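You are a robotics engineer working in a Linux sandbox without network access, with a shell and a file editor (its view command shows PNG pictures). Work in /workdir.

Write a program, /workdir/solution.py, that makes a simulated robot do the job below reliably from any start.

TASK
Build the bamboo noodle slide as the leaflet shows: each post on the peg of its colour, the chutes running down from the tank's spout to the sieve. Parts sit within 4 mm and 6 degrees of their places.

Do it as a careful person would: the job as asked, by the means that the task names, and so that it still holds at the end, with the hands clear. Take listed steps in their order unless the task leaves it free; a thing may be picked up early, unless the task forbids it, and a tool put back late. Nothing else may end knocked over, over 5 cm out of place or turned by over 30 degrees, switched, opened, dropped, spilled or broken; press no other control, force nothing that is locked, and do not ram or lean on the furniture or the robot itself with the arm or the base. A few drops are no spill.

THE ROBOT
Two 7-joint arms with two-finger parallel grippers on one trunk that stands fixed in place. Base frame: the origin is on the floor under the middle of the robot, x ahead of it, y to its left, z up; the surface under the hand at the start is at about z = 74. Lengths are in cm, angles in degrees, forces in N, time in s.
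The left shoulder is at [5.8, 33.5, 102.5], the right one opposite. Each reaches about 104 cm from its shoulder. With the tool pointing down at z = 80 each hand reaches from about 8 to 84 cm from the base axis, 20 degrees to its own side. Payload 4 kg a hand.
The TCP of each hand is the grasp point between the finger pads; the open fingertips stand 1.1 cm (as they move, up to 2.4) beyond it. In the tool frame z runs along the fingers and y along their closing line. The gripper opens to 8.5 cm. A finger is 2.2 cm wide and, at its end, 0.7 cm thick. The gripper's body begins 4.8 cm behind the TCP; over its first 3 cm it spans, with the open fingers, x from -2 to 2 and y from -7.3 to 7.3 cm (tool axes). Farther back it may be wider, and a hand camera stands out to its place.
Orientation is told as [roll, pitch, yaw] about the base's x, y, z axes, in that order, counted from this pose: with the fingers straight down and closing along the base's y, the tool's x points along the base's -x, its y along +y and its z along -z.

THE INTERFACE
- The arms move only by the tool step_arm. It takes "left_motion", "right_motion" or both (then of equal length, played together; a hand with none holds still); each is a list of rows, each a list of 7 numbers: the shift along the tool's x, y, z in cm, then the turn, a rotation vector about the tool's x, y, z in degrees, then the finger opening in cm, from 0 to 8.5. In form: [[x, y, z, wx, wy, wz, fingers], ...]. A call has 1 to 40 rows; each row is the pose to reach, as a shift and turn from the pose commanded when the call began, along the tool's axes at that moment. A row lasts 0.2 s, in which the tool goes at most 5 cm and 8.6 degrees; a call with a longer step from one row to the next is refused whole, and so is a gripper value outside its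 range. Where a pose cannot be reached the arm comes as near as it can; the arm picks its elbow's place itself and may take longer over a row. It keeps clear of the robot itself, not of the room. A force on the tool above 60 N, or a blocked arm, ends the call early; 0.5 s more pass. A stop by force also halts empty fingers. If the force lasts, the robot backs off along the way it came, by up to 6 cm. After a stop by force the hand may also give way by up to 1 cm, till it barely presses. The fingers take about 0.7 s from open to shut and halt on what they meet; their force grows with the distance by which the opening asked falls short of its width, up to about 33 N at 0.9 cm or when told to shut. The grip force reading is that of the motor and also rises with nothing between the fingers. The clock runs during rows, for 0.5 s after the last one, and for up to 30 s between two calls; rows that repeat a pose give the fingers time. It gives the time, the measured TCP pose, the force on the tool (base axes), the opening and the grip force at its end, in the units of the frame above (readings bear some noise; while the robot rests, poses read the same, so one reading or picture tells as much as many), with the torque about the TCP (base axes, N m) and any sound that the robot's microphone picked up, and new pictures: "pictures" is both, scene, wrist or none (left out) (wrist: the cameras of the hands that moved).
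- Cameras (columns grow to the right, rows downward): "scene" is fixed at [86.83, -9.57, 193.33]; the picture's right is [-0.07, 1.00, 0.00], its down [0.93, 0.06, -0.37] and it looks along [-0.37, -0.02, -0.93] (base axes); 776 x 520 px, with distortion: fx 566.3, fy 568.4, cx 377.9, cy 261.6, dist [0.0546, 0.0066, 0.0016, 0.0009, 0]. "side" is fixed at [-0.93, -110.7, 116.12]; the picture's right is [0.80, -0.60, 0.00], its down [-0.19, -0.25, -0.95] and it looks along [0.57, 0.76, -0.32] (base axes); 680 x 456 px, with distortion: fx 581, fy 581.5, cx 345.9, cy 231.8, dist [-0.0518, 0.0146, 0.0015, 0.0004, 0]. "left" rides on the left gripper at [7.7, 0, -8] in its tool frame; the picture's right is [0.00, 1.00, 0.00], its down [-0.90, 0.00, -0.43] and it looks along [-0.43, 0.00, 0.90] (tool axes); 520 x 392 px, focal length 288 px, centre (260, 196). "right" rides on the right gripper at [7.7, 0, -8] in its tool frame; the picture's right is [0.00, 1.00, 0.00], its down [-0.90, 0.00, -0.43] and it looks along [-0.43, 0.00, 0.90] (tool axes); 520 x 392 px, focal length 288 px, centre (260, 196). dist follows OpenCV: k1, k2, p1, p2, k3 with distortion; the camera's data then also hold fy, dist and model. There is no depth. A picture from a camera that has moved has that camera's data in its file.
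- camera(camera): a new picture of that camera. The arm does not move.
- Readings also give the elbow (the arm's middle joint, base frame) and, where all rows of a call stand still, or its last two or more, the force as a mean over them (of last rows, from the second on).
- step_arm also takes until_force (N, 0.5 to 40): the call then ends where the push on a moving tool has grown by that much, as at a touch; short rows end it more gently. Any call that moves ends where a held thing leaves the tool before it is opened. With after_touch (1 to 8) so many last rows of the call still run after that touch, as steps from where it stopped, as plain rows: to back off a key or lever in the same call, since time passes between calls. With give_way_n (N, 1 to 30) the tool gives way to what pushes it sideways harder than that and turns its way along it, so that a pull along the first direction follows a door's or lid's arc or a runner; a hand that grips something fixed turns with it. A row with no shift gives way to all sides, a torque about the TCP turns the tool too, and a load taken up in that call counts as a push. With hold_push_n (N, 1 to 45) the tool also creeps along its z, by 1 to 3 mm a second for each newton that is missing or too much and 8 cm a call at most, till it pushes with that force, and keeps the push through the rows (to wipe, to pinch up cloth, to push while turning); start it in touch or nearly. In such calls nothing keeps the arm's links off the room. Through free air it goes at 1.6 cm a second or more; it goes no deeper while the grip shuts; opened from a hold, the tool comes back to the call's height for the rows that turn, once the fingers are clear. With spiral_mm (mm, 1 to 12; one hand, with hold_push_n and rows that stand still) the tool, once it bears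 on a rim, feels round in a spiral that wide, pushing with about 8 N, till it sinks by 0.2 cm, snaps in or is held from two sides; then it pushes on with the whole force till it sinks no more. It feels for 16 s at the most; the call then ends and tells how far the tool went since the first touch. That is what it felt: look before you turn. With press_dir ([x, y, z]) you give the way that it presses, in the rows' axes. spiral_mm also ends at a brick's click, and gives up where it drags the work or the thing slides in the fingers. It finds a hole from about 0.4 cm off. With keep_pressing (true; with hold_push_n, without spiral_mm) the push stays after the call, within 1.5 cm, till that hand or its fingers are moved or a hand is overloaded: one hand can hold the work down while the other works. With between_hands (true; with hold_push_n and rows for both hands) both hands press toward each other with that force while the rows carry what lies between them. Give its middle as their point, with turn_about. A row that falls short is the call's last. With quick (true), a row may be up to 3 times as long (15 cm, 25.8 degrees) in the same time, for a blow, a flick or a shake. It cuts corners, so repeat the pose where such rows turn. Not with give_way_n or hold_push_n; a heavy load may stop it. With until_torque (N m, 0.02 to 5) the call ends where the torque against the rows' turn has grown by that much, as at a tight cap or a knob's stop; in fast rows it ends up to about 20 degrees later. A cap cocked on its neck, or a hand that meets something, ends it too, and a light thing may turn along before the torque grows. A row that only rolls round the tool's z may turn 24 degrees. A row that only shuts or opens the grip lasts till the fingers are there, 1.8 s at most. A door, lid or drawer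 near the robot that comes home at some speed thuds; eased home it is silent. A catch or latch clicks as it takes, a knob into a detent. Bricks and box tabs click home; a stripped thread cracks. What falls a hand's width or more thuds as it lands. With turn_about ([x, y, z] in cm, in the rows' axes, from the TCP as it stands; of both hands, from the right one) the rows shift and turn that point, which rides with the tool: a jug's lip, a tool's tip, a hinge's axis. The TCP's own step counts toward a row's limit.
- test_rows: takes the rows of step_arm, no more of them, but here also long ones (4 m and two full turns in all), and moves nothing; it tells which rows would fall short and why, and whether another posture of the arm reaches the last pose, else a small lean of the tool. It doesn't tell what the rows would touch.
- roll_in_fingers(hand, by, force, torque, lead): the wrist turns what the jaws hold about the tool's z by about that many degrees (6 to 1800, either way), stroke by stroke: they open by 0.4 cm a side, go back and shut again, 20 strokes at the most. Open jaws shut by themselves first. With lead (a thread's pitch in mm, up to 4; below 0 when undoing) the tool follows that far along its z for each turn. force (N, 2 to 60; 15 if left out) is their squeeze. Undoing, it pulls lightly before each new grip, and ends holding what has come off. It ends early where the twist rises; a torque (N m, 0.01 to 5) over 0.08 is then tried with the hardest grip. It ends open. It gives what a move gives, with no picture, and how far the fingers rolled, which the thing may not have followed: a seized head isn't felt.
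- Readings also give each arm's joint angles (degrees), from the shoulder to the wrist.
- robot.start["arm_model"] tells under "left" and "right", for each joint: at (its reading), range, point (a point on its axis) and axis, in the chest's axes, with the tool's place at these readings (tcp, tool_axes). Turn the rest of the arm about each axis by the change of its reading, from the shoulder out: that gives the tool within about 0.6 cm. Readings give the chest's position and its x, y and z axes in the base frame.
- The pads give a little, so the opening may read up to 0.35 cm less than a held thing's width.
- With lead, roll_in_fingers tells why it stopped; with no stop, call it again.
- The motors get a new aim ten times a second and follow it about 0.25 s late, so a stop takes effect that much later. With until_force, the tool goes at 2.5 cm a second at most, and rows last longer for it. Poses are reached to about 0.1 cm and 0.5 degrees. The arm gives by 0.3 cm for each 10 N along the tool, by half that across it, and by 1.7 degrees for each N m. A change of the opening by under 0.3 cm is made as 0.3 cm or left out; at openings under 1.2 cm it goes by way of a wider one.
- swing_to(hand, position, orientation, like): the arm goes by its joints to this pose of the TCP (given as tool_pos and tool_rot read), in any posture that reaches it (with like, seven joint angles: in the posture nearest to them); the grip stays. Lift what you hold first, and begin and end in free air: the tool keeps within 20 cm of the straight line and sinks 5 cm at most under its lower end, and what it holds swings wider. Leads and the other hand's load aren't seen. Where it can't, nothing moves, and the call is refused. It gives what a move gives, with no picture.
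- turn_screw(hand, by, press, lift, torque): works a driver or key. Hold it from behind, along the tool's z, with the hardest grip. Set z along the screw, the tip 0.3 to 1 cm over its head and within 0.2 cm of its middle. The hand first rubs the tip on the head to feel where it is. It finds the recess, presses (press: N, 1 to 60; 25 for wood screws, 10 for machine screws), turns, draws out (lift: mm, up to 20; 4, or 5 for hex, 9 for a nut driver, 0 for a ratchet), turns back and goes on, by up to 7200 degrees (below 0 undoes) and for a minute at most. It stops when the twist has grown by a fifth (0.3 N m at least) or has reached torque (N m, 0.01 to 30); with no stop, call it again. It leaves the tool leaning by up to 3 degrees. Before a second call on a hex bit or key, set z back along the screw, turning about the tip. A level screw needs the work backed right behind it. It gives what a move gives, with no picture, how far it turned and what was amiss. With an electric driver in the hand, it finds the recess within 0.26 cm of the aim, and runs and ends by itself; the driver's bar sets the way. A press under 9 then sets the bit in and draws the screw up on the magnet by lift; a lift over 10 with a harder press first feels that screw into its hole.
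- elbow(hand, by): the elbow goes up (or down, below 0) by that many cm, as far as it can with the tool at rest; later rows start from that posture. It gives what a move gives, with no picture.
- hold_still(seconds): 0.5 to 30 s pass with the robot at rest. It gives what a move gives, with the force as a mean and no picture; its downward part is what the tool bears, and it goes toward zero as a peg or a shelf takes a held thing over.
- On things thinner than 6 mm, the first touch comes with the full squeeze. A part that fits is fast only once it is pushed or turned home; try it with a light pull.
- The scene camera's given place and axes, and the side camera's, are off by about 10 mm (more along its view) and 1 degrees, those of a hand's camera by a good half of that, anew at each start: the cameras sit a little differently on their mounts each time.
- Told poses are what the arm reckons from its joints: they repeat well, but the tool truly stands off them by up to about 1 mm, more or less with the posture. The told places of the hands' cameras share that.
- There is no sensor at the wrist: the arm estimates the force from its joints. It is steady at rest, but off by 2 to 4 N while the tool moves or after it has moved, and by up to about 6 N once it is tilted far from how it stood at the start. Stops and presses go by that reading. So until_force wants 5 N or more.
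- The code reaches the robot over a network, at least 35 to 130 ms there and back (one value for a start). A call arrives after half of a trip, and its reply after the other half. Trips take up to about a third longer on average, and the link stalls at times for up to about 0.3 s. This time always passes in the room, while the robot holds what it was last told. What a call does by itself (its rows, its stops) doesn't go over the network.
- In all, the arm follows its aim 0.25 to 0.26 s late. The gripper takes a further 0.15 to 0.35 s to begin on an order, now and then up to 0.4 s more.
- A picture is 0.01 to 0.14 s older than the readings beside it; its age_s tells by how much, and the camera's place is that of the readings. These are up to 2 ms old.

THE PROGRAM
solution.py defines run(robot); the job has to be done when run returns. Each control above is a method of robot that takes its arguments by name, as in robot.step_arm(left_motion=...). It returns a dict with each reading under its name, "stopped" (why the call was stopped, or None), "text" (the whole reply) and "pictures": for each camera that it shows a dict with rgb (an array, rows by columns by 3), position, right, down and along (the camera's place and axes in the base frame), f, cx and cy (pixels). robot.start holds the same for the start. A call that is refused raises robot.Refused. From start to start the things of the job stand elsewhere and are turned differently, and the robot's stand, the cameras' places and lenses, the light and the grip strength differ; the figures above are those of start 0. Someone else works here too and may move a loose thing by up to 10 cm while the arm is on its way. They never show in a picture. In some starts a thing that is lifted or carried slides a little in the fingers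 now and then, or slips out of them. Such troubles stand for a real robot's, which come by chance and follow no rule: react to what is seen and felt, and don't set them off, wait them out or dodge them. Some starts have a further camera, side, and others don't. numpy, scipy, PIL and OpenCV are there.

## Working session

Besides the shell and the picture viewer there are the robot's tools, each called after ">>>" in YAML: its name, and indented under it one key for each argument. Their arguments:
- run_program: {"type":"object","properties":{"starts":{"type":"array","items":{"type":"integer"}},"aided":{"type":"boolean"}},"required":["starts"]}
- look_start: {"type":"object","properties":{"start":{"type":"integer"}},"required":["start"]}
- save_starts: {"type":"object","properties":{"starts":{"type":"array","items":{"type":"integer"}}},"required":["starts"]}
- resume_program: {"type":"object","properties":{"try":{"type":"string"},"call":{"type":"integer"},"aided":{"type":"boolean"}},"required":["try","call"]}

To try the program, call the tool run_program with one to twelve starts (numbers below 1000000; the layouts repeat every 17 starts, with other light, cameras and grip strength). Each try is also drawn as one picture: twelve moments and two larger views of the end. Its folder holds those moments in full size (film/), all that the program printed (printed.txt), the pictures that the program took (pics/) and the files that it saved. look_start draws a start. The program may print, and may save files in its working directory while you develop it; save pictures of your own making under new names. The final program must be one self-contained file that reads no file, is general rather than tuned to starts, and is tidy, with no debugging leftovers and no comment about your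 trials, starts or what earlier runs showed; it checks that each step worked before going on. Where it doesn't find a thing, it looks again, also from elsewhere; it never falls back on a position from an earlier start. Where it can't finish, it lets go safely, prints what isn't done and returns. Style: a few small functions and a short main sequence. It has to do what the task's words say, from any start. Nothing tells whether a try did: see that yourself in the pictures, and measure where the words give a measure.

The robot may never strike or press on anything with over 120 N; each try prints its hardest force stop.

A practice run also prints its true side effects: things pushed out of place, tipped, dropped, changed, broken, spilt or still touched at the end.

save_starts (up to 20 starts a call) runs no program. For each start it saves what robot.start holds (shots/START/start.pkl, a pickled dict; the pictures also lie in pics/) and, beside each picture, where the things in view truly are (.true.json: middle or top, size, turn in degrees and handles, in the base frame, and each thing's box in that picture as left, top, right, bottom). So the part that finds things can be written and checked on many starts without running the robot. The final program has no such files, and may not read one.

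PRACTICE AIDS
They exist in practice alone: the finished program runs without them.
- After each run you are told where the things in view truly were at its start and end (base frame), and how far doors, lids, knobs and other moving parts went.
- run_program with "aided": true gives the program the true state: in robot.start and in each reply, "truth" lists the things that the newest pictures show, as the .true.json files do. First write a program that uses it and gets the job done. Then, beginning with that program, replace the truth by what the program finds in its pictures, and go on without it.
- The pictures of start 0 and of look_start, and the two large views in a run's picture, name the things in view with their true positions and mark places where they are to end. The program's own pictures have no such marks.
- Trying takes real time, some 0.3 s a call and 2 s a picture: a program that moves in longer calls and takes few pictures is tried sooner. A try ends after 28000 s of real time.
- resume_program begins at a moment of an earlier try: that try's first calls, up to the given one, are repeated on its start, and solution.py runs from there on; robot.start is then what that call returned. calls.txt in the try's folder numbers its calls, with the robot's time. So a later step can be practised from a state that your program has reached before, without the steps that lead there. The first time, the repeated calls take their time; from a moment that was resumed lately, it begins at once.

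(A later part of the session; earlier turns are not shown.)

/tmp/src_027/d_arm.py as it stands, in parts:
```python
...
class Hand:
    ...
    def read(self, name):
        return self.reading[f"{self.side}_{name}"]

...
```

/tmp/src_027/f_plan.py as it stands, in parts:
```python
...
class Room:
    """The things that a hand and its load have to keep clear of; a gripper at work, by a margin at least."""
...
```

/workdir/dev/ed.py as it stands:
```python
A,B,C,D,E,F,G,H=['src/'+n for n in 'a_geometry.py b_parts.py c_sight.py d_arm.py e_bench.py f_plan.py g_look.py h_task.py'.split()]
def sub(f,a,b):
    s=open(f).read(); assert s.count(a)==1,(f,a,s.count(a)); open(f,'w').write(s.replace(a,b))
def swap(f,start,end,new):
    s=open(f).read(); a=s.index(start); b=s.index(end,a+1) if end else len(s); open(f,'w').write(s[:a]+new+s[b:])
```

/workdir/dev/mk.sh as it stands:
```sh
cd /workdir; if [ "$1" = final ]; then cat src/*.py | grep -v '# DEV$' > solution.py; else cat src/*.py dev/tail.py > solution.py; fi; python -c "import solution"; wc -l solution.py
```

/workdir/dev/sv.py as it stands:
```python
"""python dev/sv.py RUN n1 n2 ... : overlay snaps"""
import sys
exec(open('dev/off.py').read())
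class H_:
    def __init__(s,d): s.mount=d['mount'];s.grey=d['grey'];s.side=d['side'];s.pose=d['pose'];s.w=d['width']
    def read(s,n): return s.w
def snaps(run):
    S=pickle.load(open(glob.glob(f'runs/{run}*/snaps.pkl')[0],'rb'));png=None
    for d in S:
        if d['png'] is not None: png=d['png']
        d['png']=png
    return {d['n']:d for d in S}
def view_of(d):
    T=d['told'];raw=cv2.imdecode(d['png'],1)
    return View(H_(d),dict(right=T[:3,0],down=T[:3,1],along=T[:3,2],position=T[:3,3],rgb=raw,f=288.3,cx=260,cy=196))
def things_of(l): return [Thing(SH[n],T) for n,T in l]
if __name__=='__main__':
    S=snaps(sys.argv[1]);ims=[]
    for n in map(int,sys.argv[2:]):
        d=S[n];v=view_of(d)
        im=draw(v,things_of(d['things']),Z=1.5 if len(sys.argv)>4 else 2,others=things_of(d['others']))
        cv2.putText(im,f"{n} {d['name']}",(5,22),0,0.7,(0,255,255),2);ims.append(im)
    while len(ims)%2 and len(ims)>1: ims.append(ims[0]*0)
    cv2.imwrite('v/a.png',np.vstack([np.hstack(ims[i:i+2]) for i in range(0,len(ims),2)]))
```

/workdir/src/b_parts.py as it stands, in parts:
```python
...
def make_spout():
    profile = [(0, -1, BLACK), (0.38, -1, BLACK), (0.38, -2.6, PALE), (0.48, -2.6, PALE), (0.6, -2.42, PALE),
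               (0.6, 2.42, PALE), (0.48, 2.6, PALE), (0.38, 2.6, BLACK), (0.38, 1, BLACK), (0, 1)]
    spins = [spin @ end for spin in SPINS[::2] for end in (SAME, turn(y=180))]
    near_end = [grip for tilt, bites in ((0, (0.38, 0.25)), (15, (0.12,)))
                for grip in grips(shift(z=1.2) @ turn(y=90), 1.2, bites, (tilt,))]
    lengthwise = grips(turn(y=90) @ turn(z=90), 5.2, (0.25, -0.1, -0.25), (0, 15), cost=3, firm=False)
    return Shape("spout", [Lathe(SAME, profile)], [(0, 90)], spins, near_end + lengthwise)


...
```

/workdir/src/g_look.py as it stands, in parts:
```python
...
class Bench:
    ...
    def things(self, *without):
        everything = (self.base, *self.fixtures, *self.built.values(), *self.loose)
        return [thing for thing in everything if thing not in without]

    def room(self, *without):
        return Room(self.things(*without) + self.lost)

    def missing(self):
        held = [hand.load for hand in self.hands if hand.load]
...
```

>>> resume_program:
  try: "027_start32"
  call: 264
  aided: false

```text
start 32: the program ran to its end; ended at 879 s after 110 calls; force stops 0; side effects: none; picture: runs/028_start32/film.png
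truly, at the start (base frame, cm): noodle slide base middle [52.4, -29.0, 75.7], turned -91.0 degrees; red-banded bamboo post middle [56.0, -7.0, 77.3], turned -90.0 degrees; red-banded bamboo post middle [65.9, 19.2, 76.5], turned -83.0 degrees; yellow-banded bamboo post middle [56.0, -0.8, 79.2], turned -90.0 degrees; yellow-banded bamboo post middle [39.2, 12.9, 79.2], turned -33.0 degrees; blue-banded bamboo post middle [56.0, 5.4, 81.1], turned -90.0 degrees; blue-banded bamboo post middle [62.8, 5.4, 81.1], turned -90.0 degrees; white-banded bamboo post middle [56.0, 11.6, 82.8], turned -90.0 degrees; white-banded bamboo post middle [62.8, 11.6, 82.8], turned -90.0 degrees; bamboo chute middle [49.6, -59.6, 77.2], turned 90.0 degrees; bamboo chute middle [40.6, -79.1, 76.4], turned -170.0 degrees; bamboo chute middle [62.0, -54.7, 77.2], turned 137.0 degrees; bamboo water tank middle [47.4, 9.3, 78.8], turned -90.0 degrees; cane spout middle [69.7, 10.5, 74.6], turned -68.0 degrees; tank lid middle [51.5, 20.2, 75.3], turned -111.0 degrees; striped dipping cup middle [48.0, -6.8, 77.1], turned -141.0 degrees
truly, at the end (base frame, cm): noodle slide base middle [52.4, -29.0, 75.7], turned -91.0 degrees; red-banded bamboo post middle [43.3, -37.9, 78.1], turned -90.0 degrees; red-banded bamboo post middle [43.3, -26.9, 78.1], turned -129.0 degrees; yellow-banded bamboo post middle [47.7, -39.4, 80.0], turned -126.0 degrees; yellow-banded bamboo post middle [58.7, -39.5, 80.0], turned -34.0 degrees; blue-banded bamboo post middle [60.7, -24.0, 81.9], turned -106.0 degrees; blue-banded bamboo post middle [60.6, -35.0, 81.9], turned 135.0 degrees; white-banded bamboo post middle [63.3, -16.9, 83.6], turned -105.0 degrees; white-banded bamboo post middle [58.1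, -16.8, 83.6], turned -90.0 degrees; bamboo chute middle [60.7, -29.5, 89.6], turned -91.0 degrees; bamboo chute middle [53.3, -39.5, 85.8], turned 179.0 degrees; bamboo chute middle [43.3, -32.4, 82.0], turned 90.0 degrees; bamboo water tank middle [60.7, -17.7, 94.6], turned -89.0 degrees; cane spout middle [60.8, -22.4, 93.9], turned -89.0 degrees; tank lid middle [60.8, -16.9, 99.2], turned -111.0 degrees; striped dipping cup middle [53.1, -25.2, 77.9], turned -141.0 degrees
Trying again: the fingers missed the spout.
Trying again: the fingers missed the spout.
Trying again: the fingers missed the spout.
The slide is built.
```

```bash
cd /workdir; grep -v " travel " runs/028_start32/log.txt | cut -c1-230; python dev/sv.py 028_start32 1 2 3 4
```

```text
[293 675s] search 0.01 spout [ 74.49 -46.8   75.47] yaw 172.6 tilt 83.9 
[302 703s] nooks 0.45 spout [ 60.8  -29.94  90.27] yaw 90.6 tilt 95.6
[302 703s] STEP 17
[302 703s] plan 17 right 12.4 spout [ 60.8  -29.94  90.27] yaw 90.6 tilt 95.6 [ 60.8  -30.17  92.59   5.64   0.06 178.19] [ 49.  -57.   77.7   0.   -0.   90. ] True
[304 718s] measure #1 0.67 [-0.03 -0.08  0.02 -0.01 -0.01  0.28] spout [ 60.77 -30.02  90.29] yaw 90.8 tilt 95.6 
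[306 723s] grasp None 3.99 5.2 0.0 [-0.16  0.12 -0.39 -0.07  0.43  0.08]
[308 726s] TROUBLE 0 the fingers missed the spout
[314 735s] search 0.43 spout [ 60.78 -29.44  90.35] yaw 85.4 tilt 93.3 
[314 735s] plan 17 right 12.8 spout [ 60.78 -29.44  90.35] yaw 85.4 tilt 93.3 [ 60.77 -29.57  92.68   3.31  -0.27 181.46] [ 47.  -59.   77.7   0.    0.  225. ] True
[316 744s] measure #2 0.66 [ 0.   -0.02  0.01 -0.07  0.01 -0.28] spout [ 60.79 -29.46  90.36] yaw 85.1 tilt 93.2 
[318 749s] grasp None 3.99 5.2 0.0 [-0.07 -0.08 -0.4   0.22  0.46 -0.33]
[320 752s] TROUBLE 17 the fingers missed the spout
[327 768s] search 0.42 spout [ 60.76 -30.21  90.35] yaw 85.2 tilt 93.1 
[327 768s] plan 17 right 11.9 spout [ 60.76 -30.21  90.35] yaw 85.2 tilt 93.1 [ 60.75 -30.34  92.68   3.08  -0.26 179.37] [ 49.  -59.   77.7   0.   -0.   90. ] True
[329 778s] measure #3 0.67 [ 0.01 -0.02 -0.    0.17 -0.01  0.49] spout [ 60.77 -30.23  90.34] yaw 85.7 tilt 93.3 
[331 782s] grasp None 3.99 5.2 0.5 [-0.03 -0.02 -0.32  0.36  0.06 -0.04]
[333 786s] TROUBLE 17 the fingers missed the spout
[339 798s] search 0.5 spout [ 60.77 -30.88  90.27] yaw 90.3 tilt 94.1 
[339 798s] plan 17 right 11.9 spout [ 60.77 -30.88  90.27] yaw 90.3 tilt 94.1 [ 60.77 -31.04  92.45   4.11   0.02 178.99] [ 55.   -59.    77.55   0.     0.   180.  ] True
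[341 808s] measure #4 0.69 [-0.04 -0.03 -0.    0.04  0.   -0.15] spout [ 60.74 -30.92  90.27] yaw 90.2 tilt 94.1 
[343 812s] grasp None 5.21 5.2 42.2 [-0.    0.02  0.04 -0.06  0.   -0.26]
[346 818s] load #5 0.44 [-0.03  0.01 -0.02 -0.05 -0.14  0.13] 5.21 spout [ 55.04 -58.93  77.82] yaw 28.3 tilt 90.1 
[348 821s] down [ 0.01 -0.05  0.15  0.09  0.22  0.12]
[351 824s] plan 17 right 0.0 spout [ 55.14 -59.01  75.37] yaw 180.0 tilt 90.0 [ 55.14 -57.81  77.44   0.     0.22 270.  ] [ 60.77 -23.65  96.09   0.    -0.    90.06] False
[353 828s] measure #6 0.48 [ 0.06 -0.1   0.    0.    0.   -0.01] spout [ 55.19 -59.11  75.37] yaw 180.0 tilt 90.0 
[355 832s] grasp None 1.15 1.2 41.6 [-0.04  0.04  0.03 -0.2   0.02 -0.21]
[358 841s] load #7 0.58 [-0.03 -0.02 -0.04  0.01 -0.87 -0.33] 1.15 spout [ 53.93 -21.08  95.12] yaw 103.1 tilt 89.2 
[358 841s] site #8 0.37 [ 0.04  0.05  0.   -0.    0.    0.09] base [ 52.57 -28.88  75.71] yaw -90.3 tilt 0.0 
[358 841s] support #9 0.41 [ 0.09  0.13  0.   -0.    0.    0.11] tank [ 60.9  -17.48  94.6 ] yaw -89.7 tilt 0.0 
[361 848s] slide #10 0.1 1.5 [-1.8 -0.2 -0.3] [-0.02  0.07  0.07 -0.33  0.07 -0.15] spout [ 60.9  -22.21  94.08] yaw -102.7 tilt 90.3 
[365 852s] placed #11 17 0.46 [-0.01 -0.15 -0.    0.    0.    0.3 ] [-0.01 -0.15 -0.  ] spout [ 60.91 -22.41  94.02] yaw -2.4 tilt 90.0 
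[373 870s] placed #12 1 0.56 [-0.   -0.04  0.    0.   -0.    0.  ] [-0.04 -0.1   0.  ] cup [ 53.17 -25.2   77.88] yaw 179.5 tilt 0.0 
[373 870s] placed #13 2 0.58 [-0.02 -0.01 -0.    0.   -0.   -0.  ] [-0.03  0.   -0.  ] cup [ 52.11 -32.88  77.88] yaw -135.5 tilt 0.0 
[373 870s] placed #14 3 0.63 [ 0.09 -0.07 -0.   -0.   -0.    0.  ] [ 0.23 -0.05  0.12] sieve [ 45.23 -19.64  79.07] yaw -120.6 tilt 0.2 
[373 870s] placed #15 8 0.49 [ 0.02  0.08 -0.    0.   -0.   -0.17] [0.06 0.02 0.  ] chute [ 43.4  -32.42  82.07] yaw 90.0 tilt 0.0 
[373 870s] placed #16 9 0.6 [-0.05  0.03 -0.   -0.   -0.    0.01] [0.03 0.02 0.  ] chute [ 53.44 -39.43  85.87] yaw 179.5 tilt 0.0 
[373 870s] placed #17 14 0.61 [ 0.   -0.01  0.   -0.   -0.    0.02] [-0.01 -0.03  0.  ] chute [ 60.79 -29.47  89.67] yaw -90.6 tilt 0.0 
[373 870s] placed #18 16 0.64 [-0.03  0.01  0.    0.    0.   -0.  ] [-0.04 -0.14  0.  ] lid [ 60.86 -16.85  99.29] yaw 179.5 tilt 0.0 
[373 870s] placed #19 17 0.41 [ 0.    0.05 -0.    0.    0.    0.21] [-0.01 -0.09 -0.  ] spout [ 60.9  -22.41  94.02] yaw 3.3 tilt 90.0 
[374 879s] cpu 30.98369243
```

View /workdir/v/a.png

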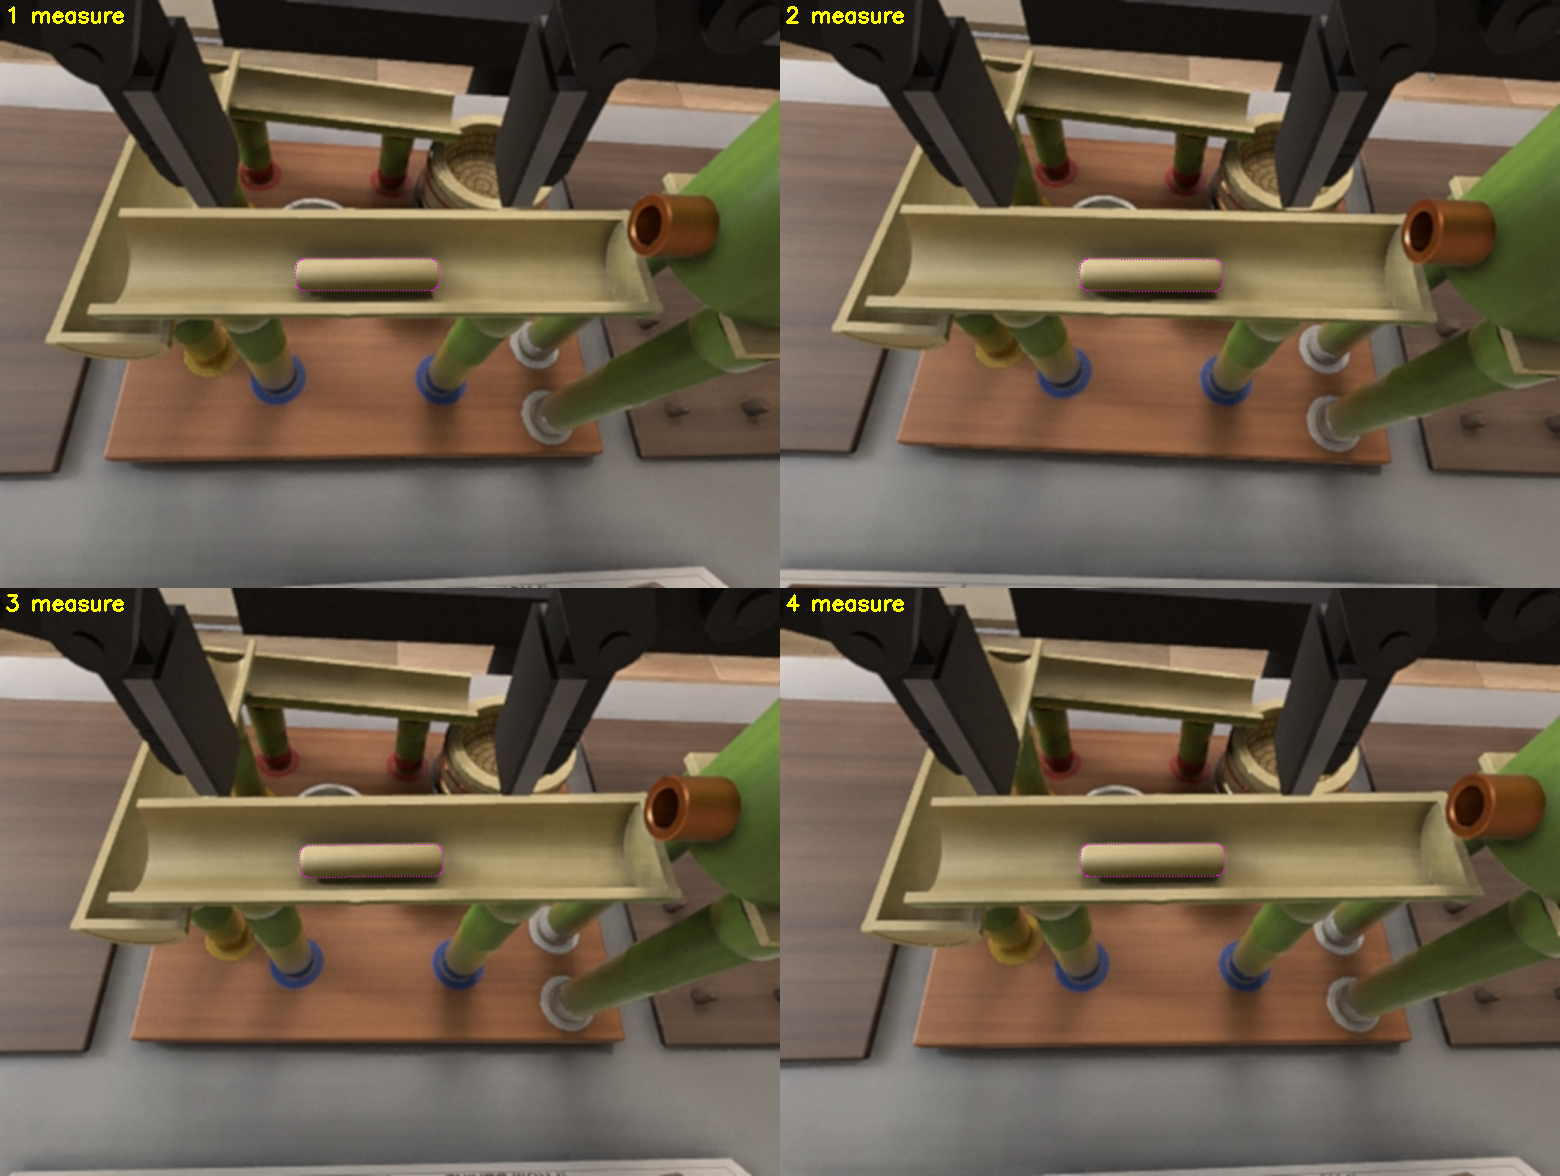

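```bash
cd /workdir; python - <<'E'
exec(open('dev/ed.py').read())
sub(B,"(0.25, -0.1, -0.25),","(0.25, -0.1),")
sub(G,'''    def room(self, *without):
        return Room(self.things(*without) + self.lost)
''','''    def room(self, *without):
        """What to keep clear of; after setbacks a gripper may come closer."""
        return Room(self.things(*without) + self.lost, margin=0.2 if self.setbacks < 2 else 0.08)
''')
E
sh dev/mk.sh
```

```text
1984 solution.py
```

>>> run_program:
  starts: [36,38,39,40,41,42,43,44]
  aided: false

```text
start 36: the program ran to its end; ended at 985 s after 411 calls; force stops 0; side effects: none; picture: runs/029_start36/film.png
truly, at the start (base frame, cm): noodle slide base middle [41.9, -8.5, 75.7], turned -90.0 degrees; red-banded bamboo post middle [46.0, 13.0, 77.3], turned -90.0 degrees; red-banded bamboo post middle [65.2, 33.0, 76.5], turned 56.0 degrees; yellow-banded bamboo post middle [46.0, 19.2, 79.2], turned -90.0 degrees; yellow-banded bamboo post middle [23.8, 23.3, 78.4], turned 105.0 degrees; blue-banded bamboo post middle [46.0, 25.4, 81.1], turned -90.0 degrees; blue-banded bamboo post middle [52.8, 25.4, 81.1], turned -90.0 degrees; white-banded bamboo post middle [46.0, 31.6, 82.8], turned -90.0 degrees; white-banded bamboo post middle [52.8, 31.6, 82.8], turned -90.0 degrees; bamboo chute middle [42.3, -40.5, 77.2], turned 83.0 degrees; bamboo chute middle [49.0, -41.3, 77.2], turned 83.0 degrees; bamboo chute middle [63.1, -46.5, 75.7], turned 72.0 degrees; bamboo water tank middle [44.1, 40.7, 78.0], turned -121.0 degrees; cane spout middle [50.1, 12.4, 75.4], turned 107.0 degrees; tank lid middle [32.0, 42.0, 75.3], turned -159.0 degrees; striped dipping cup middle [38.8, 19.4, 77.1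], turned 11.0 degrees
truly, at the end (base frame, cm): noodle slide base middle [41.9, -8.5, 75.7], turned -90.0 degrees; red-banded bamboo post middle [32.8, -6.6, 78.1], turned -91.0 degrees; red-banded bamboo post middle [32.8, -17.6, 78.1], turned 50.0 degrees; yellow-banded bamboo post middle [48.3, -18.9, 80.0], turned -89.0 degrees; yellow-banded bamboo post middle [37.3, -19.0, 80.0], turned 98.0 degrees; blue-banded bamboo post middle [50.1, -14.5, 81.9], turned 106.0 degrees; blue-banded bamboo post middle [50.1, -3.5, 81.9], turned -89.0 degrees; white-banded bamboo post middle [47.4, 3.7, 83.6], turned -90.0 degrees; white-banded bamboo post middle [52.6, 3.7, 83.6], turned -90.0 degrees; bamboo chute middle [32.8, -12.2, 82.0], turned 90.0 degrees; bamboo chute middle [42.8, -19.0, 85.8], turned -180.0 degrees; bamboo chute middle [50.1, -9.0, 89.6], turned -90.0 degrees; bamboo water tank middle [50.1, 2.9, 94.6], turned -89.0 degrees; cane spout middle [50.1, -1.9, 93.9], turned -89.0 degrees; tank lid middle [50.1, 3.8, 99.2], turned -113.0 degrees; striped dipping cup middle [42.5, -4.6, 77.9], turned 12.0 degrees
Trying again: things have moved.
Trying again: the chute does not sit in its place.
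Trying again: the chute does not sit in its place.
The slide is built.

start 38: the program ran to its end; ended at 717 s after 289 calls; force stops 0; side effects: none; picture: runs/029_start38/film.png
truly, at the start (base frame, cm): noodle slide base middle [43.6, -9.3, 75.7], turned -87.0 degrees; red-banded bamboo post middle [47.6, 11.9, 77.3], turned 151.0 degrees; red-banded bamboo post middle [35.3, 33.6, 77.3], turned 88.0 degrees; yellow-banded bamboo post middle [51.0, 19.2, 79.2], turned -90.0 degrees; yellow-banded bamboo post middle [32.6, 14.9, 79.2], turned -164.0 degrees; blue-banded bamboo post middle [51.0, 25.4, 81.1], turned -90.0 degrees; blue-banded bamboo post middle [57.8, 25.4, 81.1], turned -90.0 degrees; white-banded bamboo post middle [51.0, 31.6, 82.8], turned -90.0 degrees; white-banded bamboo post middle [57.8, 31.6, 82.8], turned -90.0 degrees; bamboo chute middle [47.3, -41.1, 77.2], turned 87.0 degrees; bamboo chute middle [54.1, -41.4, 77.2], turned 87.0 degrees; bamboo chute middle [60.9, -41.7, 77.2], turned -93.0 degrees; bamboo water tank middle [45.2, 39.7, 78.0], turned 5.0 degrees; cane spout middle [64.1, 34.0, 74.6], turned 153.0 degrees; tank lid middle [29.0, 29.1, 75.7], turned 1.0 degrees; striped dipping cup middle [43.2, 21.7, 77.1], turned -90.0 degrees
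truly, at the end (base frame, cm): noodle slide base middle [43.6, -9.3, 75.7], turned -87.0 degrees; red-banded bamboo post middle [35.0, -18.8, 78.1], turned 138.0 degrees; red-banded bamboo post middle [34.5, -7.9, 78.1], turned -28.0 degrees; yellow-banded bamboo post middle [39.5, -20.0, 80.0], turned -117.0 degrees; yellow-banded bamboo post middle [50.5, -19.5, 80.0], turned -162.0 degrees; blue-banded bamboo post middle [52.2, -14.9, 81.9], turned 138.0 degrees; blue-banded bamboo post middle [51.6, -3.9, 81.9], turned -87.0 degrees; white-banded bamboo post middle [48.6, 3.2, 83.6], turned -87.0 degrees; white-banded bamboo post middle [53.8, 3.4, 83.6], turned -87.0 degrees; bamboo chute middle [34.7, -13.3, 82.0], turned 92.0 degrees; bamboo chute middle [51.9, -9.3, 89.6], turned -87.0 degrees; bamboo chute middle [45.0, -19.7, 85.8], turned -177.0 degrees; bamboo water tank middle [51.3, 2.5, 94.6], turned -88.0 degrees; cane spout middle [51.5, -2.3, 93.9], turned 92.0 degrees; tank lid middle [51.2, 3.2, 99.2], turned -72.0 degrees; striped dipping cup middle [44.1, -5.5, 77.9], turned -132.0 degrees
Trying again: row 1 steps farther than a row can; nothing moved.
The slide is built.

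start 39: the program ran to its end; ended at 685 s after 289 calls; force stops 0; side effects: none; picture: runs/029_start39/film.png
truly, at the start (base frame, cm): noodle slide base middle [49.2, -23.3, 75.7], turned -90.0 degrees; red-banded bamboo post middle [45.5, -2.3, 77.3], turned 47.0 degrees; red-banded bamboo post middle [56.7, 1.4, 77.3], turned 12.0 degrees; yellow-banded bamboo post middle [44.5, 12.4, 79.2], turned 74.0 degrees; yellow-banded bamboo post middle [62.5, 28.0, 78.4], turned -22.0 degrees; blue-banded bamboo post middle [51.0, 10.4, 81.1], turned -90.0 degrees; blue-banded bamboo post middle [57.8, 10.4, 81.1], turned -90.0 degrees; white-banded bamboo post middle [51.0, 16.6, 82.8], turned -90.0 degrees; white-banded bamboo post middle [57.8, 16.6, 82.8], turned -90.0 degrees; bamboo chute middle [45.0, -55.8, 77.2], turned 91.0 degrees; bamboo chute middle [51.8, -55.8, 77.2], turned 91.0 degrees; bamboo chute middle [59.7, -54.1, 77.2], turned 92.0 degrees; bamboo water tank middle [44.2, 25.2, 78.0], turned -25.0 degrees; cane spout middle [54.5, 17.7, 75.4], turned -91.0 degrees; tank lid middle [30.4, 1.7, 76.0], turned 107.0 degrees; striped dipping cup middle [43.2, 6.7, 77.1], turned -90.0 degrees
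truly, at the end (base frame, cm): noodle slide base middle [49.2, -23.3, 75.7], turned -90.0 degrees; red-banded bamboo post middle [40.0, -32.3, 78.1], turned 46.0 degrees; red-banded bamboo post middle [40.1, -21.3, 78.1], turned 14.0 degrees; yellow-banded bamboo post middle [55.5, -33.8, 80.0], turned 74.0 degrees; yellow-banded bamboo post middle [44.5, -33.7, 80.0], turned -22.0 degrees; blue-banded bamboo post middle [57.4, -18.3, 81.9], turned -90.0 degrees; blue-banded bamboo post middle [57.4, -29.3, 81.9], turned 135.0 degrees; white-banded bamboo post middle [54.9, -11.1, 83.6], turned -106.0 degrees; white-banded bamboo post middle [60.0, -11.2, 83.6], turned -89.0 degrees; bamboo chute middle [57.4, -23.9, 89.6], turned -90.0 degrees; bamboo chute middle [50.0, -33.7, 85.8], turned 180.0 degrees; bamboo chute middle [40.1, -26.8, 82.0], turned 90.0 degrees; bamboo water tank middle [57.5, -11.9, 94.6], turned -90.0 degrees; cane spout middle [57.4, -16.8, 93.9], turned 90.0 degrees; tank lid middle [57.5, -11.1, 99.2], turned 19.0 degrees; striped dipping cup middle [48.7, -27.2, 77.9], turned -91.0 degrees
The slide is built.

start 40: the program ran to its end; ended at 820 s after 336 calls; force stops 0; side effects: none; picture: runs/029_start40/film.png
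truly, at the start (base frame, cm): noodle slide base middle [46.6, -23.3, 75.7], turned -90.0 degrees; red-banded bamboo post middle [47.5, -2.7, 77.3], turned 106.0 degrees; red-banded bamboo post middle [33.0, 22.4, 75.2], turned -3.0 degrees; yellow-banded bamboo post middle [51.0, 4.2, 79.2], turned -90.0 degrees; yellow-banded bamboo post middle [74.9, 17.2, 78.4], turned -128.0 degrees; blue-banded bamboo post middle [51.0, 10.4, 81.1], turned -90.0 degrees; blue-banded bamboo post middle [57.8, 10.4, 81.1], turned -90.0 degrees; white-banded bamboo post middle [51.0, 16.6, 82.8], turned -90.0 degrees; white-banded bamboo post middle [57.8, 16.6, 82.8], turned -90.0 degrees; bamboo chute middle [46.9, -55.1, 77.2], turned 92.0 degrees; bamboo chute middle [53.7, -54.8, 77.2], turned 92.0 degrees; bamboo chute middle [60.5, -54.6, 77.2], turned -88.0 degrees; bamboo water tank middle [39.5, 21.9, 78.5], turned -4.0 degrees; cane spout middle [63.5, 23.6, 74.6], turned 13.0 degrees; tank lid middle [55.0, 25.6, 75.3], turned 148.0 degrees; striped dipping cup middle [40.7, 2.6, 77.1], turned 171.0 degrees
truly, at the end (base frame, cm): noodle slide base middle [46.6, -23.3, 75.7], turned -90.0 degrees; red-banded bamboo post middle [37.5, -32.4, 78.1], turned 120.0 degrees; red-banded bamboo post middle [37.5, -21.4, 78.1], turned 147.0 degrees; yellow-banded bamboo post middle [53.0, -33.9, 80.0], turned -90.0 degrees; yellow-banded bamboo post middle [42.0, -33.8, 80.0], turned 171.0 degrees; blue-banded bamboo post middle [54.8, -18.4, 81.9], turned -90.0 degrees; blue-banded bamboo post middle [54.8, -29.4, 81.9], turned 75.0 degrees; white-banded bamboo post middle [52.2, -11.2, 83.6], turned -90.0 degrees; white-banded bamboo post middle [57.4, -11.2, 83.6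], turned -90.0 degrees; bamboo chute middle [37.5, -26.9, 82.0], turned 89.0 degrees; bamboo chute middle [54.8, -23.9, 89.6], turned -90.0 degrees; bamboo chute middle [47.5, -33.9, 85.8], turned 179.0 degrees; bamboo water tank middle [54.8, -12.0, 94.6], turned -90.0 degrees; cane spout middle [54.8, -16.8, 93.9], turned -90.0 degrees; tank lid middle [54.9, -11.3, 99.2], turned 88.0 degrees; striped dipping cup middle [47.2, -19.5, 77.9], turned 170.0 degrees
Trying again: things have moved.
The slide is built.

start 41: the program ran to its end; ended at 732 s after 298 calls; force stops 0; side effects: none; picture: runs/029_start41/film.png
truly, at the start (base frame, cm): noodle slide base middle [43.0, -8.8, 75.7], turned -91.0 degrees; red-banded bamboo post middle [46.0, 13.0, 77.3], turned -90.0 degrees; red-banded bamboo post middle [35.5, 39.2, 76.5], turned -126.0 degrees; yellow-banded bamboo post middle [46.0, 19.2, 79.2], turned -90.0 degrees; yellow-banded bamboo post middle [61.1, 32.3, 78.4], turned 105.0 degrees; blue-banded bamboo post middle [46.0, 25.4, 81.1], turned -90.0 degrees; blue-banded bamboo post middle [52.8, 25.4, 81.1], turned -90.0 degrees; white-banded bamboo post middle [46.0, 31.6, 82.8], turned -90.0 degrees; white-banded bamboo post middle [52.8, 31.6, 82.8], turned -90.0 degrees; bamboo chute middle [41.1, -40.9, 77.2], turned 90.0 degrees; bamboo chute middle [47.9, -40.8, 77.2], turned 90.0 degrees; bamboo chute middle [54.7, -40.8, 77.2], turned -90.0 degrees; bamboo water tank middle [44.1, 40.7, 78.0], turned 2.0 degrees; cane spout middle [37.1, 31.6, 75.4], turned 150.0 degrees; tank lid middle [30.2, 21.7, 76.1], turned -90.0 degrees; striped dipping cup middle [38.2, 21.7, 77.1], turned -90.0 degrees
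truly, at the end (base frame, cm): noodle slide base middle [43.0, -8.8, 75.7], turned -91.0 degrees; red-banded bamboo post middle [33.9, -6.7, 78.1], turned -121.0 degrees; red-banded bamboo post middle [33.7, -17.7, 78.1], turned -142.0 degrees; yellow-banded bamboo post middle [49.2, -19.5, 80.0], turned -91.0 degrees; yellow-banded bamboo post middle [38.2, -19.2, 80.0], turned 104.0 degrees; blue-banded bamboo post middle [51.1, -15.0, 81.9], turned 104.0 degrees; blue-banded bamboo post middle [51.3, -4.0, 81.9], turned -91.0 degrees; white-banded bamboo post middle [48.9, 3.2, 83.6], turned -92.0 degrees; white-banded bamboo post middle [54.1, 3.1, 83.6], turned -92.0 degrees; bamboo chute middle [51.2, -9.5, 89.6], turned -91.0 degrees; bamboo chute middle [33.8, -12.2, 82.0], turned 89.0 degrees; bamboo chute middle [43.6, -19.4, 85.8], turned 179.0 degrees; bamboo water tank middle [51.5, 2.4, 94.6], turned -91.0 degrees; cane spout middle [51.4, -2.4, 93.9], turned 90.0 degrees; tank lid middle [51.5, 3.1, 99.2], turned -91.0 degrees; striped dipping cup middle [43.7, -5.0, 77.9], turned -92.0 degrees
Trying again: things have moved.
The slide is built.

start 42: the program ran to its end; ended at 809 s after 339 calls; force stops 0; side effects: none; picture: runs/029_start42/film.png
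truly, at the start (base frame, cm): noodle slide base middle [47.4, -24.4, 75.7], turned -88.0 degrees; red-banded bamboo post middle [42.7, -2.1, 77.3], turned -3.0 degrees; red-banded bamboo post middle [77.6, 22.2, 76.5], turned 128.0 degrees; yellow-banded bamboo post middle [51.0, 4.2, 79.2], turned -90.0 degrees; yellow-banded bamboo post middle [37.2, -2.7, 79.2], turned -15.0 degrees; blue-banded bamboo post middle [51.0, 10.4, 81.1], turned -90.0 degrees; blue-banded bamboo post middle [57.8, 10.4, 81.1], turned -90.0 degrees; white-banded bamboo post middle [51.0, 16.6, 82.8], turned -90.0 degrees; white-banded bamboo post middle [57.8, 16.6, 82.8], turned -90.0 degrees; bamboo chute middle [46.4, -55.7, 77.2], turned 84.0 degrees; bamboo chute middle [53.2, -56.5, 77.2], turned 84.0 degrees; bamboo chute middle [60.0, -64.2, 77.2], turned 89.0 degrees; bamboo water tank middle [42.4, 14.3, 78.8], turned -90.0 degrees; cane spout middle [56.5, 0.8, 75.4], turned -21.0 degrees; tank lid middle [30.3, -1.4, 76.0], turned -83.0 degrees; striped dipping cup middle [43.2, 6.7, 77.1], turned -90.0 degrees
truly, at the end (base frame, cm): noodle slide base middle [47.4, -24.4, 75.7], turned -88.0 degrees; red-banded bamboo post middle [38.6, -33.7, 78.1], turned -2.0 degrees; red-banded bamboo post middle [38.3, -22.7, 78.1], turned 26.0 degrees; yellow-banded bamboo post middle [54.1, -34.7, 80.0], turned -88.0 degrees; yellow-banded bamboo post middle [43.1, -35.0, 80.0], turned -13.0 degrees; blue-banded bamboo post middle [55.4, -19.2, 81.9], turned -88.0 degrees; blue-banded bamboo post middle [55.8, -30.2, 81.9], turned 136.0 degrees; white-banded bamboo post middle [52.6, -12.1, 83.6], turned -88.0 degrees; white-banded bamboo post middle [57.8, -11.9, 83.6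], turned -88.0 degrees; bamboo chute middle [48.6, -34.9, 85.8], turned -178.0 degrees; bamboo chute middle [55.6, -24.7, 89.6], turned -88.0 degrees; bamboo chute middle [38.4, -28.2, 82.0], turned 92.0 degrees; bamboo water tank middle [55.3, -12.8, 94.6], turned -88.0 degrees; cane spout middle [55.5, -17.5, 93.9], turned 92.0 degrees; tank lid middle [55.2, -11.9, 99.2], turned -156.0 degrees; striped dipping cup middle [47.1, -28.4, 77.9], turned 121.0 degrees
Trying again: the right hand was stopped on its way.
Trying again: the sieve cannot be reached.
Trying again: the sieve cannot be reached.
Trying again: the right hand was stopped on its way.
Trying again: the sieve did not lift.
The slide is built.

start 43: the program ran to its end; ended at 735 s after 311 calls; force stops 0; side effects: none; picture: runs/029_start43/film.png
truly, at the start (base frame, cm): noodle slide base middle [47.0, -24.0, 75.7], turned -90.0 degrees; red-banded bamboo post middle [50.9, -2.4, 77.3], turned -90.0 degrees; red-banded bamboo post middle [56.0, 2.7, 77.3], turned -59.0 degrees; yellow-banded bamboo post middle [50.9, 3.8, 79.2], turned -90.0 degrees; yellow-banded bamboo post middle [63.5, -17.2, 78.4], turned 164.0 degrees; blue-banded bamboo post middle [50.9, 10.0, 81.1], turned -90.0 degrees; blue-banded bamboo post middle [57.7, 10.1, 81.1], turned -90.0 degrees; white-banded bamboo post middle [50.8, 16.2, 82.8], turned -90.0 degrees; white-banded bamboo post middle [57.6, 16.3, 82.8], turned -90.0 degrees; bamboo chute middle [46.0, -56.2, 77.2], turned 99.0 degrees; bamboo chute middle [52.7, -55.1, 77.2], turned 99.0 degrees; bamboo chute middle [59.4, -54.0, 77.2], turned -81.0 degrees; bamboo water tank middle [42.2, 13.9, 78.8], turned -90.0 degrees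; cane spout middle [30.2, -17.7, 74.6], turned -125.0 degrees; tank lid middle [33.3, -2.0, 76.1], turned -38.0 degrees; striped dipping cup middle [43.5, -1.5, 77.1], turned -106.0 degrees
truly, at the end (base frame, cm): noodle slide base middle [47.0, -24.0, 75.7], turned -90.0 degrees; red-banded bamboo post middle [37.9, -33.1, 78.1], turned -45.0 degrees; red-banded bamboo post middle [37.9, -22.1, 78.1], turned -104.0 degrees; yellow-banded bamboo post middle [53.4, -34.5, 80.0], turned -90.0 degrees; yellow-banded bamboo post middle [42.4, -34.5, 80.0], turned 164.0 degrees; blue-banded bamboo post middle [55.2, -19.0, 81.9], turned -90.0 degrees; blue-banded bamboo post middle [55.2, -30.0, 81.9], turned 75.0 degrees; white-banded bamboo post middle [52.6, -11.8, 83.6], turned -89.0 degrees; white-banded bamboo post middle [57.8, -11.8, 83.6], turned -90.0 degrees; bamboo chute middle [47.9, -34.5, 85.8], turned -179.0 degrees; bamboo chute middle [55.2, -24.5, 89.6], turned -90.0 degrees; bamboo chute middle [37.9, -27.6, 82.0], turned 90.0 degrees; bamboo water tank middle [55.2, -12.6, 94.6], turned -90.0 degrees; cane spout middle [55.1, -17.5, 93.9], turned 89.0 degrees; tank lid middle [55.2, -11.9, 99.2], turned -38.0 degrees; striped dipping cup middle [47.6, -20.2, 77.9], turned -106.0 degrees
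The slide is built.

start 44: the program ran to its end; ended at 661 s after 279 calls; force stops 0; side effects: none; picture: runs/029_start44/film.png
truly, at the start (base frame, cm): noodle slide base middle [43.9, -25.4, 75.7], turned 2.0 degrees; red-banded bamboo post middle [44.1, -2.9, 77.3], turned -65.0 degrees; red-banded bamboo post middle [54.8, 0.1, 77.3], turned -53.0 degrees; yellow-banded bamboo post middle [46.0, 4.2, 79.2], turned -90.0 degrees; yellow-banded bamboo post middle [50.6, -0.6, 79.2], turned -173.0 degrees; blue-banded bamboo post middle [46.0, 10.4, 81.1], turned -90.0 degrees; blue-banded bamboo post middle [52.8, 10.4, 81.1], turned -90.0 degrees; white-banded bamboo post middle [46.0, 16.6, 82.8], turned -90.0 degrees; white-banded bamboo post middle [52.8, 16.6, 82.8], turned -90.0 degrees; bamboo chute middle [39.5, -54.1, 77.2], turned 89.0 degrees; bamboo chute middle [46.3, -54.2, 77.2], turned 89.0 degrees; bamboo chute middle [55.6, -57.5, 76.9], turned -113.0 degrees; bamboo water tank middle [60.1, 27.7, 78.0], turned 36.0 degrees; cane spout middle [32.2, 15.4, 75.4], turned -118.0 degrees; tank lid middle [56.6, -6.6, 75.8], turned -170.0 degrees; striped dipping cup middle [39.2, 8.6, 77.1], turned 99.0 degrees
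truly, at the end (base frame, cm): noodle slide base middle [43.9, -25.4, 75.7], turned 2.0 degrees; red-banded bamboo post middle [53.3, -34.2, 78.1], turned -49.0 degrees; red-banded bamboo post middle [42.2, -34.6, 78.1], turned -67.0 degrees; yellow-banded bamboo post middle [54.2, -18.8, 80.0], turned -88.0 degrees; yellow-banded bamboo post middle [54.5, -29.7, 80.0], turned -141.0 degrees; blue-banded bamboo post middle [49.7, -17.0, 81.9], turned 17.0 degrees; blue-banded bamboo post middle [38.7, -17.4, 81.9], turned -88.0 degrees; white-banded bamboo post middle [31.4, -15.0, 83.6], turned -88.0 degrees; white-banded bamboo post middle [31.5, -20.1, 83.6], turned -149.0 degrees; bamboo chute middle [44.2, -17.2, 89.6], turned 2.0 degrees; bamboo chute middle [54.4, -24.2, 85.8], turned -88.0 degrees; bamboo chute middle [47.7, -34.4, 82.0], turned -178.0 degrees; bamboo water tank middle [32.3, -17.5, 94.6], turned 1.0 degrees; cane spout middle [37.1, -17.4, 93.9], turned -178.0 degrees; tank lid middle [31.6, -17.6, 99.2], turned -138.0 degrees; striped dipping cup middle [47.8, -25.7, 77.9], turned 86.0 degrees
The slide is built.
```

```bash
cd /workdir; cat dev/tr.sh; sh dev/tr.sh 029_start36 12 4 200 | head -80
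```

```text
# sh dev/tr.sh RUN [before] [after]: context of troubles
grep -v "travel.* None " runs/$1/log.txt | grep -B${2:-2} -A${3:-2} "TROUBLE\|MISS\|CRASH" | cut -c1-${4:-210}
[127 324s] placed #29 6 0.41 [ 0.01 -0.11  0.    0.    0.    0.  ] [ 0.01 -0.11  0.  ] yellow post [ 48.38 -19.02  80.  ] yaw -179.7 tilt 0.0 
[127 324s] STEP 7
[127 324s] plan 7 right 0.4 yellow post [23.85 23.2  78.4 ] yaw -180.0 tilt 0.0 [ 24.03  23.2   80.69  -0.01  15.   180.05] [ 37.54 -18.93  82.29  -3.97  14.47 195.34] False
[129 329s] measure #30 0.55 [ 0.04  0.16  0.    0.   -0.   -0.  ] yellow post [23.89 23.37 78.4 ] yaw -180.0 tilt 0.0 
[131 333s] grasp None 2.32 2.38 25.8 [-0.01 -0.01 -0.05 -0.   -0.1   0.34]
[134 340s] load #31 0.45 [ 0.01 -0.03 -0.08  0.28  0.2  -0.17] 2.32 yellow post [ 37.5  -18.9   84.34] yaw -179.4 tilt 0.5 
[134 340s] site #32 0.45 [ 0.04  0.15  0.    0.    0.   -0.09] base [41.93 -8.31 75.71] yaw -89.8 tilt 0.0 
[136 345s] touch True 0.08 [ 0.2 -0.4  0. ] [-0.06 -0.07  0.08 -0.17 -0.2  -0.08]
[139 348s] placed #33 7 0.41 [-0.13 -0.12  0.    0.   -0.    0.  ] [-0.13 -0.12  0.  ] yellow post [ 37.27 -18.96  80.  ] yaw -179.8 tilt 0.0 
[139 348s] STEP 8
[139 348s] plan 8 right 2.9 chute [ 49.1  -41.36  77.27] yaw 83.4 tilt 0.0 [ 49.29 -39.7   79.65   0.     0.   263.36] [ 32.78 -10.36  84.45   0.     0.   269.61] False
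[141 353s] measure #34 0.38 [-1.29 -1.29 -0.   -0.   -0.   -0.46] chute [ 47.8  -42.64  77.27] yaw 82.9 tilt 0.0 
[141 353s] TROUBLE 8 things have moved
[141 353s] plan 8 right 4.4 chute [ 42.33 -40.56  77.27] yaw 83.3 tilt 0.0 [ 41.27 -49.59  81.35  -3.97   0.47 173.29] [ 35.91 -61.    80.55   0.     4.    90.  ] True
[143 369s] measure #35 0.63 [-0.01 -0.01 -0.    0.   -0.    0.2 ] chute [ 42.32 -40.57  77.27] yaw 83.5 tilt 0.0 
[145 374s] grasp None 0.35 0.4 22.1 [-0.05  0.02 -0.06  0.02  0.2  -0.11]
[148 379s] load #36 0.62 [-0.09 -0.12 -0.01 -4.37  0.09 -0.18] 0.35 chute [ 44.86 -60.77  78.26] yaw 0.3 tilt 4.3 
--
[153 386s] plan 8 right 0.1 chute [ 47.8  -42.64  77.27] yaw 82.9 tilt 0.0 [ 48.01 -40.99  79.65   0.    -0.   262.9 ] [ 32.78 -10.36  84.45   0.     0.   269.61] False
[155 393s] measure #37 0.46 [-0.08 -0.07 -0.   -0.    0.   -0.11] chute [ 47.72 -42.71  77.27] yaw 82.8 tilt 0.0 
[157 397s] grasp None 4.21 4.16 25.6 [-0.01 -0.01 -0.07 -0.   -0.    0.09]
[160 404s] load #38 0.37 [-0.08  0.08  0.14 -0.05 -0.03  0.25] 4.21 chute [ 25.88 -16.09  85.42] yaw 89.2 tilt 0.1 
[160 404s] site #39 0.3 [ 0.12 -0.02 -0.   -0.    0.    0.23] base [42.03 -8.29 75.71] yaw -89.5 tilt 0.0 
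[160 404s] support #40 0.44 [ 0.2  -0.26  0.    0.    0.   -0.  ] red post [ 33.09 -17.7   77.87] yaw -179.6 tilt 0.4 
[160 404s] support #41 0.39 [ 0.02  0.01 -0.   -0.    0.   -0.  ] red post [32.92 -6.49 78.1 ] yaw -179.5 tilt 0.0 
[162 410s] touch False -0.59 [-1.4 -0.6  1. ] [-0.02  0.03 -0.59  0.07  0.15  0.26]
[163 410s] load #42 0.38 [-0.06  0.03 -0.05 -0.16  0.09 -0.06] 4.21 chute [ 33.01 -12.2   81.52] yaw 91.1 tilt 0.2 
[163 410s] legs [ 0.05 -0.02 -0.57 -0.01 -0.02 -0.54]
[166 414s] placed #43 8 0.35 [-0.41 -0.13 -1.04  3.29 13.08 -0.13] [-0.41 -0.13 -1.04] chute [ 33.14 -12.45  80.95] yaw 90.3 tilt 13.5 
[172 427s] placed #44 8 0.39 [-0.45 -0.12 -0.99  3.66 13.54 -0.09] [-0.45 -0.12 -0.99] chute [ 33.12 -12.45  81.  ] yaw 90.2 tilt 14.0 
[172 427s] TROUBLE 8 the chute does not sit in its place
[172 427s] plan 8 left 0.1 chute [ 33.12 -12.45  81.  ] yaw 90.2 tilt 14.0 [ 33.68 -14.13  83.21   3.67  13.54  90.69] [ 33.02 -13.7   84.45   0.     0.    90.78] False
[175 440s] measure #45 0.48 [-0.16  0.18 -0.02  0.09 -0.83 -0.02] chute [ 32.93 -12.28  80.98] yaw 90.3 tilt 13.2 
[177 444s] grasp None 4.16 4.16 25.6 [-0.09 -0.03 -0.07  0.28 -0.02  0.27]
[181 450s] load #46 0.51 [ 0.05 -0.04 -0.02 -0.92  0.99  0.43] 4.16 chute [39.86 -8.2  85.43] yaw 90.3 tilt 1.4 
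[181 450s] site #47 0.35 [-0.24  0.02 -0.   -0.    0.   -0.22] base [41.81 -8.31 75.71] yaw -89.7 tilt 0.0 
[181 450s] support #48 0.51 [-0.13  0.21 -0.    0.    0.   -0.01] red post [ 32.7  -17.47  77.87] yaw -179.8 tilt 0.4 
[181 450s] support #49 0.47 [ 0.02  0.04 -0.    0.    0.   -0.  ] red post [32.72 -6.44 78.1 ] yaw -179.7 tilt 0.0 
[183 457s] touch False -0.25 [0.  0.4 3.4] [ 0.08 -0.02 -0.25 -0.48 -0.18  0.06]
[184 457s] load #50 0.49 [-0.11  0.02  0.02 -1.11  0.13  0.02] 4.16 chute [ 32.71 -11.98  81.78] yaw 89.9 tilt 1.1 
[184 457s] legs [-0.01  0.04 -0.23 -0.02  0.04 -0.35]
[187 461s] placed #51 8 0.12 [ 0.19  0.   -0.   -0.   -0.    0.18] [ 0.19  0.   -0.  ] chute [ 32.89 -12.03  82.07] yaw 90.0 tilt 0.0 
[193 473s] placed #52 8 0.1 [ 0.12  0.13 -0.   -0.   -0.    1.12] [ 0.12  0.13 -0.  ] chute [ 32.82 -11.9   82.07] yaw 90.9 tilt 0.0 
[193 473s] TROUBLE 8 the chute does not sit in its place
[201 494s] search 0.41 chute [ 34.64 -15.18  79.49] yaw 72.1 tilt 62.7 
[201 494s] plan 8 left 10.0 chute [ 34.64 -15.18  79.37] yaw 72.1 tilt 62.7 [ 34.69 -23.84  84.16  -9.27  24.05 162.84] [ 35.88 -33.9   80.93 -42.03   3.26  91.54] True
[204 517s] measure #53 0.74 [-0.37 -0.   -0.09 -0.3  -1.29  0.14] chute [ 34.25 -15.17  79.33] yaw 71.9 tilt 61.4 
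[206 521s] grasp None 0.35 0.4 21.3 [-0.16  0.05 -0.13  0.15  0.33 -0.03]
--
[225 566s] load #60 0.59 [-0.02 -0.04  0.   -0.6   0.28 -0.04] 4.16 chute [ 32.99 -12.13  82.07] yaw 90.8 tilt 0.7 
[225 566s] legs [-0.    0.05 -0.03 -0.01  0.05  0.05]
[228 570s] placed #61 8 0.65 [-0.09  0.02  0.   -0.   -0.   -0.65] [-0.09  0.02  0.  ] chute [ 32.93 -12.16  82.07] yaw 90.2 tilt 0.0 
[228 570s] STEP 9
[228 570s] plan 9 right 2.0 chute [ 44.97 -35.04  77.27] yaw -0.0 tilt 0.0 [ 46.84 -35.04  79.62   0.01  15.   179.96] [ 41.21 -18.93  88.22   0.18 -15.   360.68] False
[230 575s] measure #62 0.72 [ 0.28 -0.08  0.    0.   -0.   -0.46] chute [ 45.25 -35.12  77.27] yaw -0.5 tilt 0.0 
[232 580s] grasp None 4.16 4.16 25.7 [-0.02  0.03 -0.03  0.1  -0.   -0.12]
[236 590s] load #63 0.61 [-0.1   0.16  0.01  0.52  0.27 -0.16] 4.16 chute [ 43.27 -10.78  89.25] yaw -179.6 tilt 0.8 
[236 590s] site #64 0.48 [-0.02 -0.14 -0.   -0.    0.    0.01] base [42.   -8.45 75.71] yaw -89.4 tilt 0.0 
[236 590s] support #65 0.49 [ 0.02 -0.01  0.   -0.    0.   -0.  ] yellow post [ 48.58 -19.    80.  ] yaw -179.4 tilt 0.0 
[236 590s] support #66 0.53 [ 0.09  0.05 -0.   -0.    0.   -0.  ] yellow post [ 37.5  -19.07  80.  ] yaw -179.4 tilt 0.0 
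[238 596s] touch True 1.1 [-0.8 -0.3  2. ] [ 0.01  0.02  1.1   0.23 -0.03  0.1 ]
[238 596s] MISS (0, 0)
[241 600s] load #67 0.6 [ 0.01 -0.   -0.    0.44  0.27 -0.15] 4.16 chute [ 43.11 -11.07  89.18] yaw -179.7 tilt 0.9 
[241 600s] site #68 0.51 [-0.01 -0.01 -0.   -0.    0.    0.01] base [41.99 -8.46 75.71] yaw -89.4 tilt 0.0 
[241 600s] support #69 0.47 [ 0.02  0.01  0.   -0.    0.    0.  ] yellow post [ 48.59 -19.    80.  ] yaw -179.4 tilt 0.0 
[241 600s] support #70 0.56 [ 0.    0.02 -0.    0.    0.   -0.  ] yellow post [ 37.49 -19.06  80.  ] yaw -179.4 tilt 0.0 
[243 606s] touch True 1.01 [ 0.  -0.4 -0.7] [-0.02  0.07  1.01 -0.05 -0.06  0.13]
[243 606s] MISS (0, 0)
[246 609s] load #71 0.58 [ 0.01  0.01 -0.03  0.35 -2.1  -0.07] 4.16 chute [ 43.18 -10.95  89.36] yaw -179.6 tilt 2.1 
[246 609s] site #72 0.52 [ 0.   -0.03 -0.   -0.    0.   -0.05] base [42.   -8.49 75.71] yaw -89.4 tilt 0.0 
[246 609s] support #73 0.49 [ 0.02  0.02  0.   -0.    0.   -0.  ] yellow post [ 48.61 -19.02  80.  ] yaw -179.4 tilt 0.0 
[246 609s] support #74 0.56 [-0.05  0.02 -0.   -0.    0.   -0.  ] yellow post [ 37.44 -19.07  80.  ] yaw -179.4 tilt 0.0 
[248 615s] touch True 1.12 [-0.2  0.2  0.4] [-0.02 -0.01  1.12 -0.39 -0.17  0.19]
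[248 615s] MISS (0.19, 90)
[251 619s] load #75 0.57 [-0.    0.01  0.02 -0.52  0.38  0.02] 4.16 chute [ 43.16 -10.92  89.23] yaw -179.8 tilt 0.9 
[251 619s] site #76 0.52 [ 0.01  0.02 -0.   -0.    0.    0.02] base [42.   -8.47 75.71] yaw -89.4 tilt 0.0 
[251 619s] support #77 0.48 [-0.02  0.01 -0.   -0.    0.    0.  ] yellow post [ 48.59 -18.99  80.  ] yaw -179.4 tilt 0.0 
[251 619s] support #78 0.52 [-0.01  0.01 -0.   -0.    0.    0.  ] yellow post [ 37.43 -19.05  80.  ] yaw -179.4 tilt 0.0 
```

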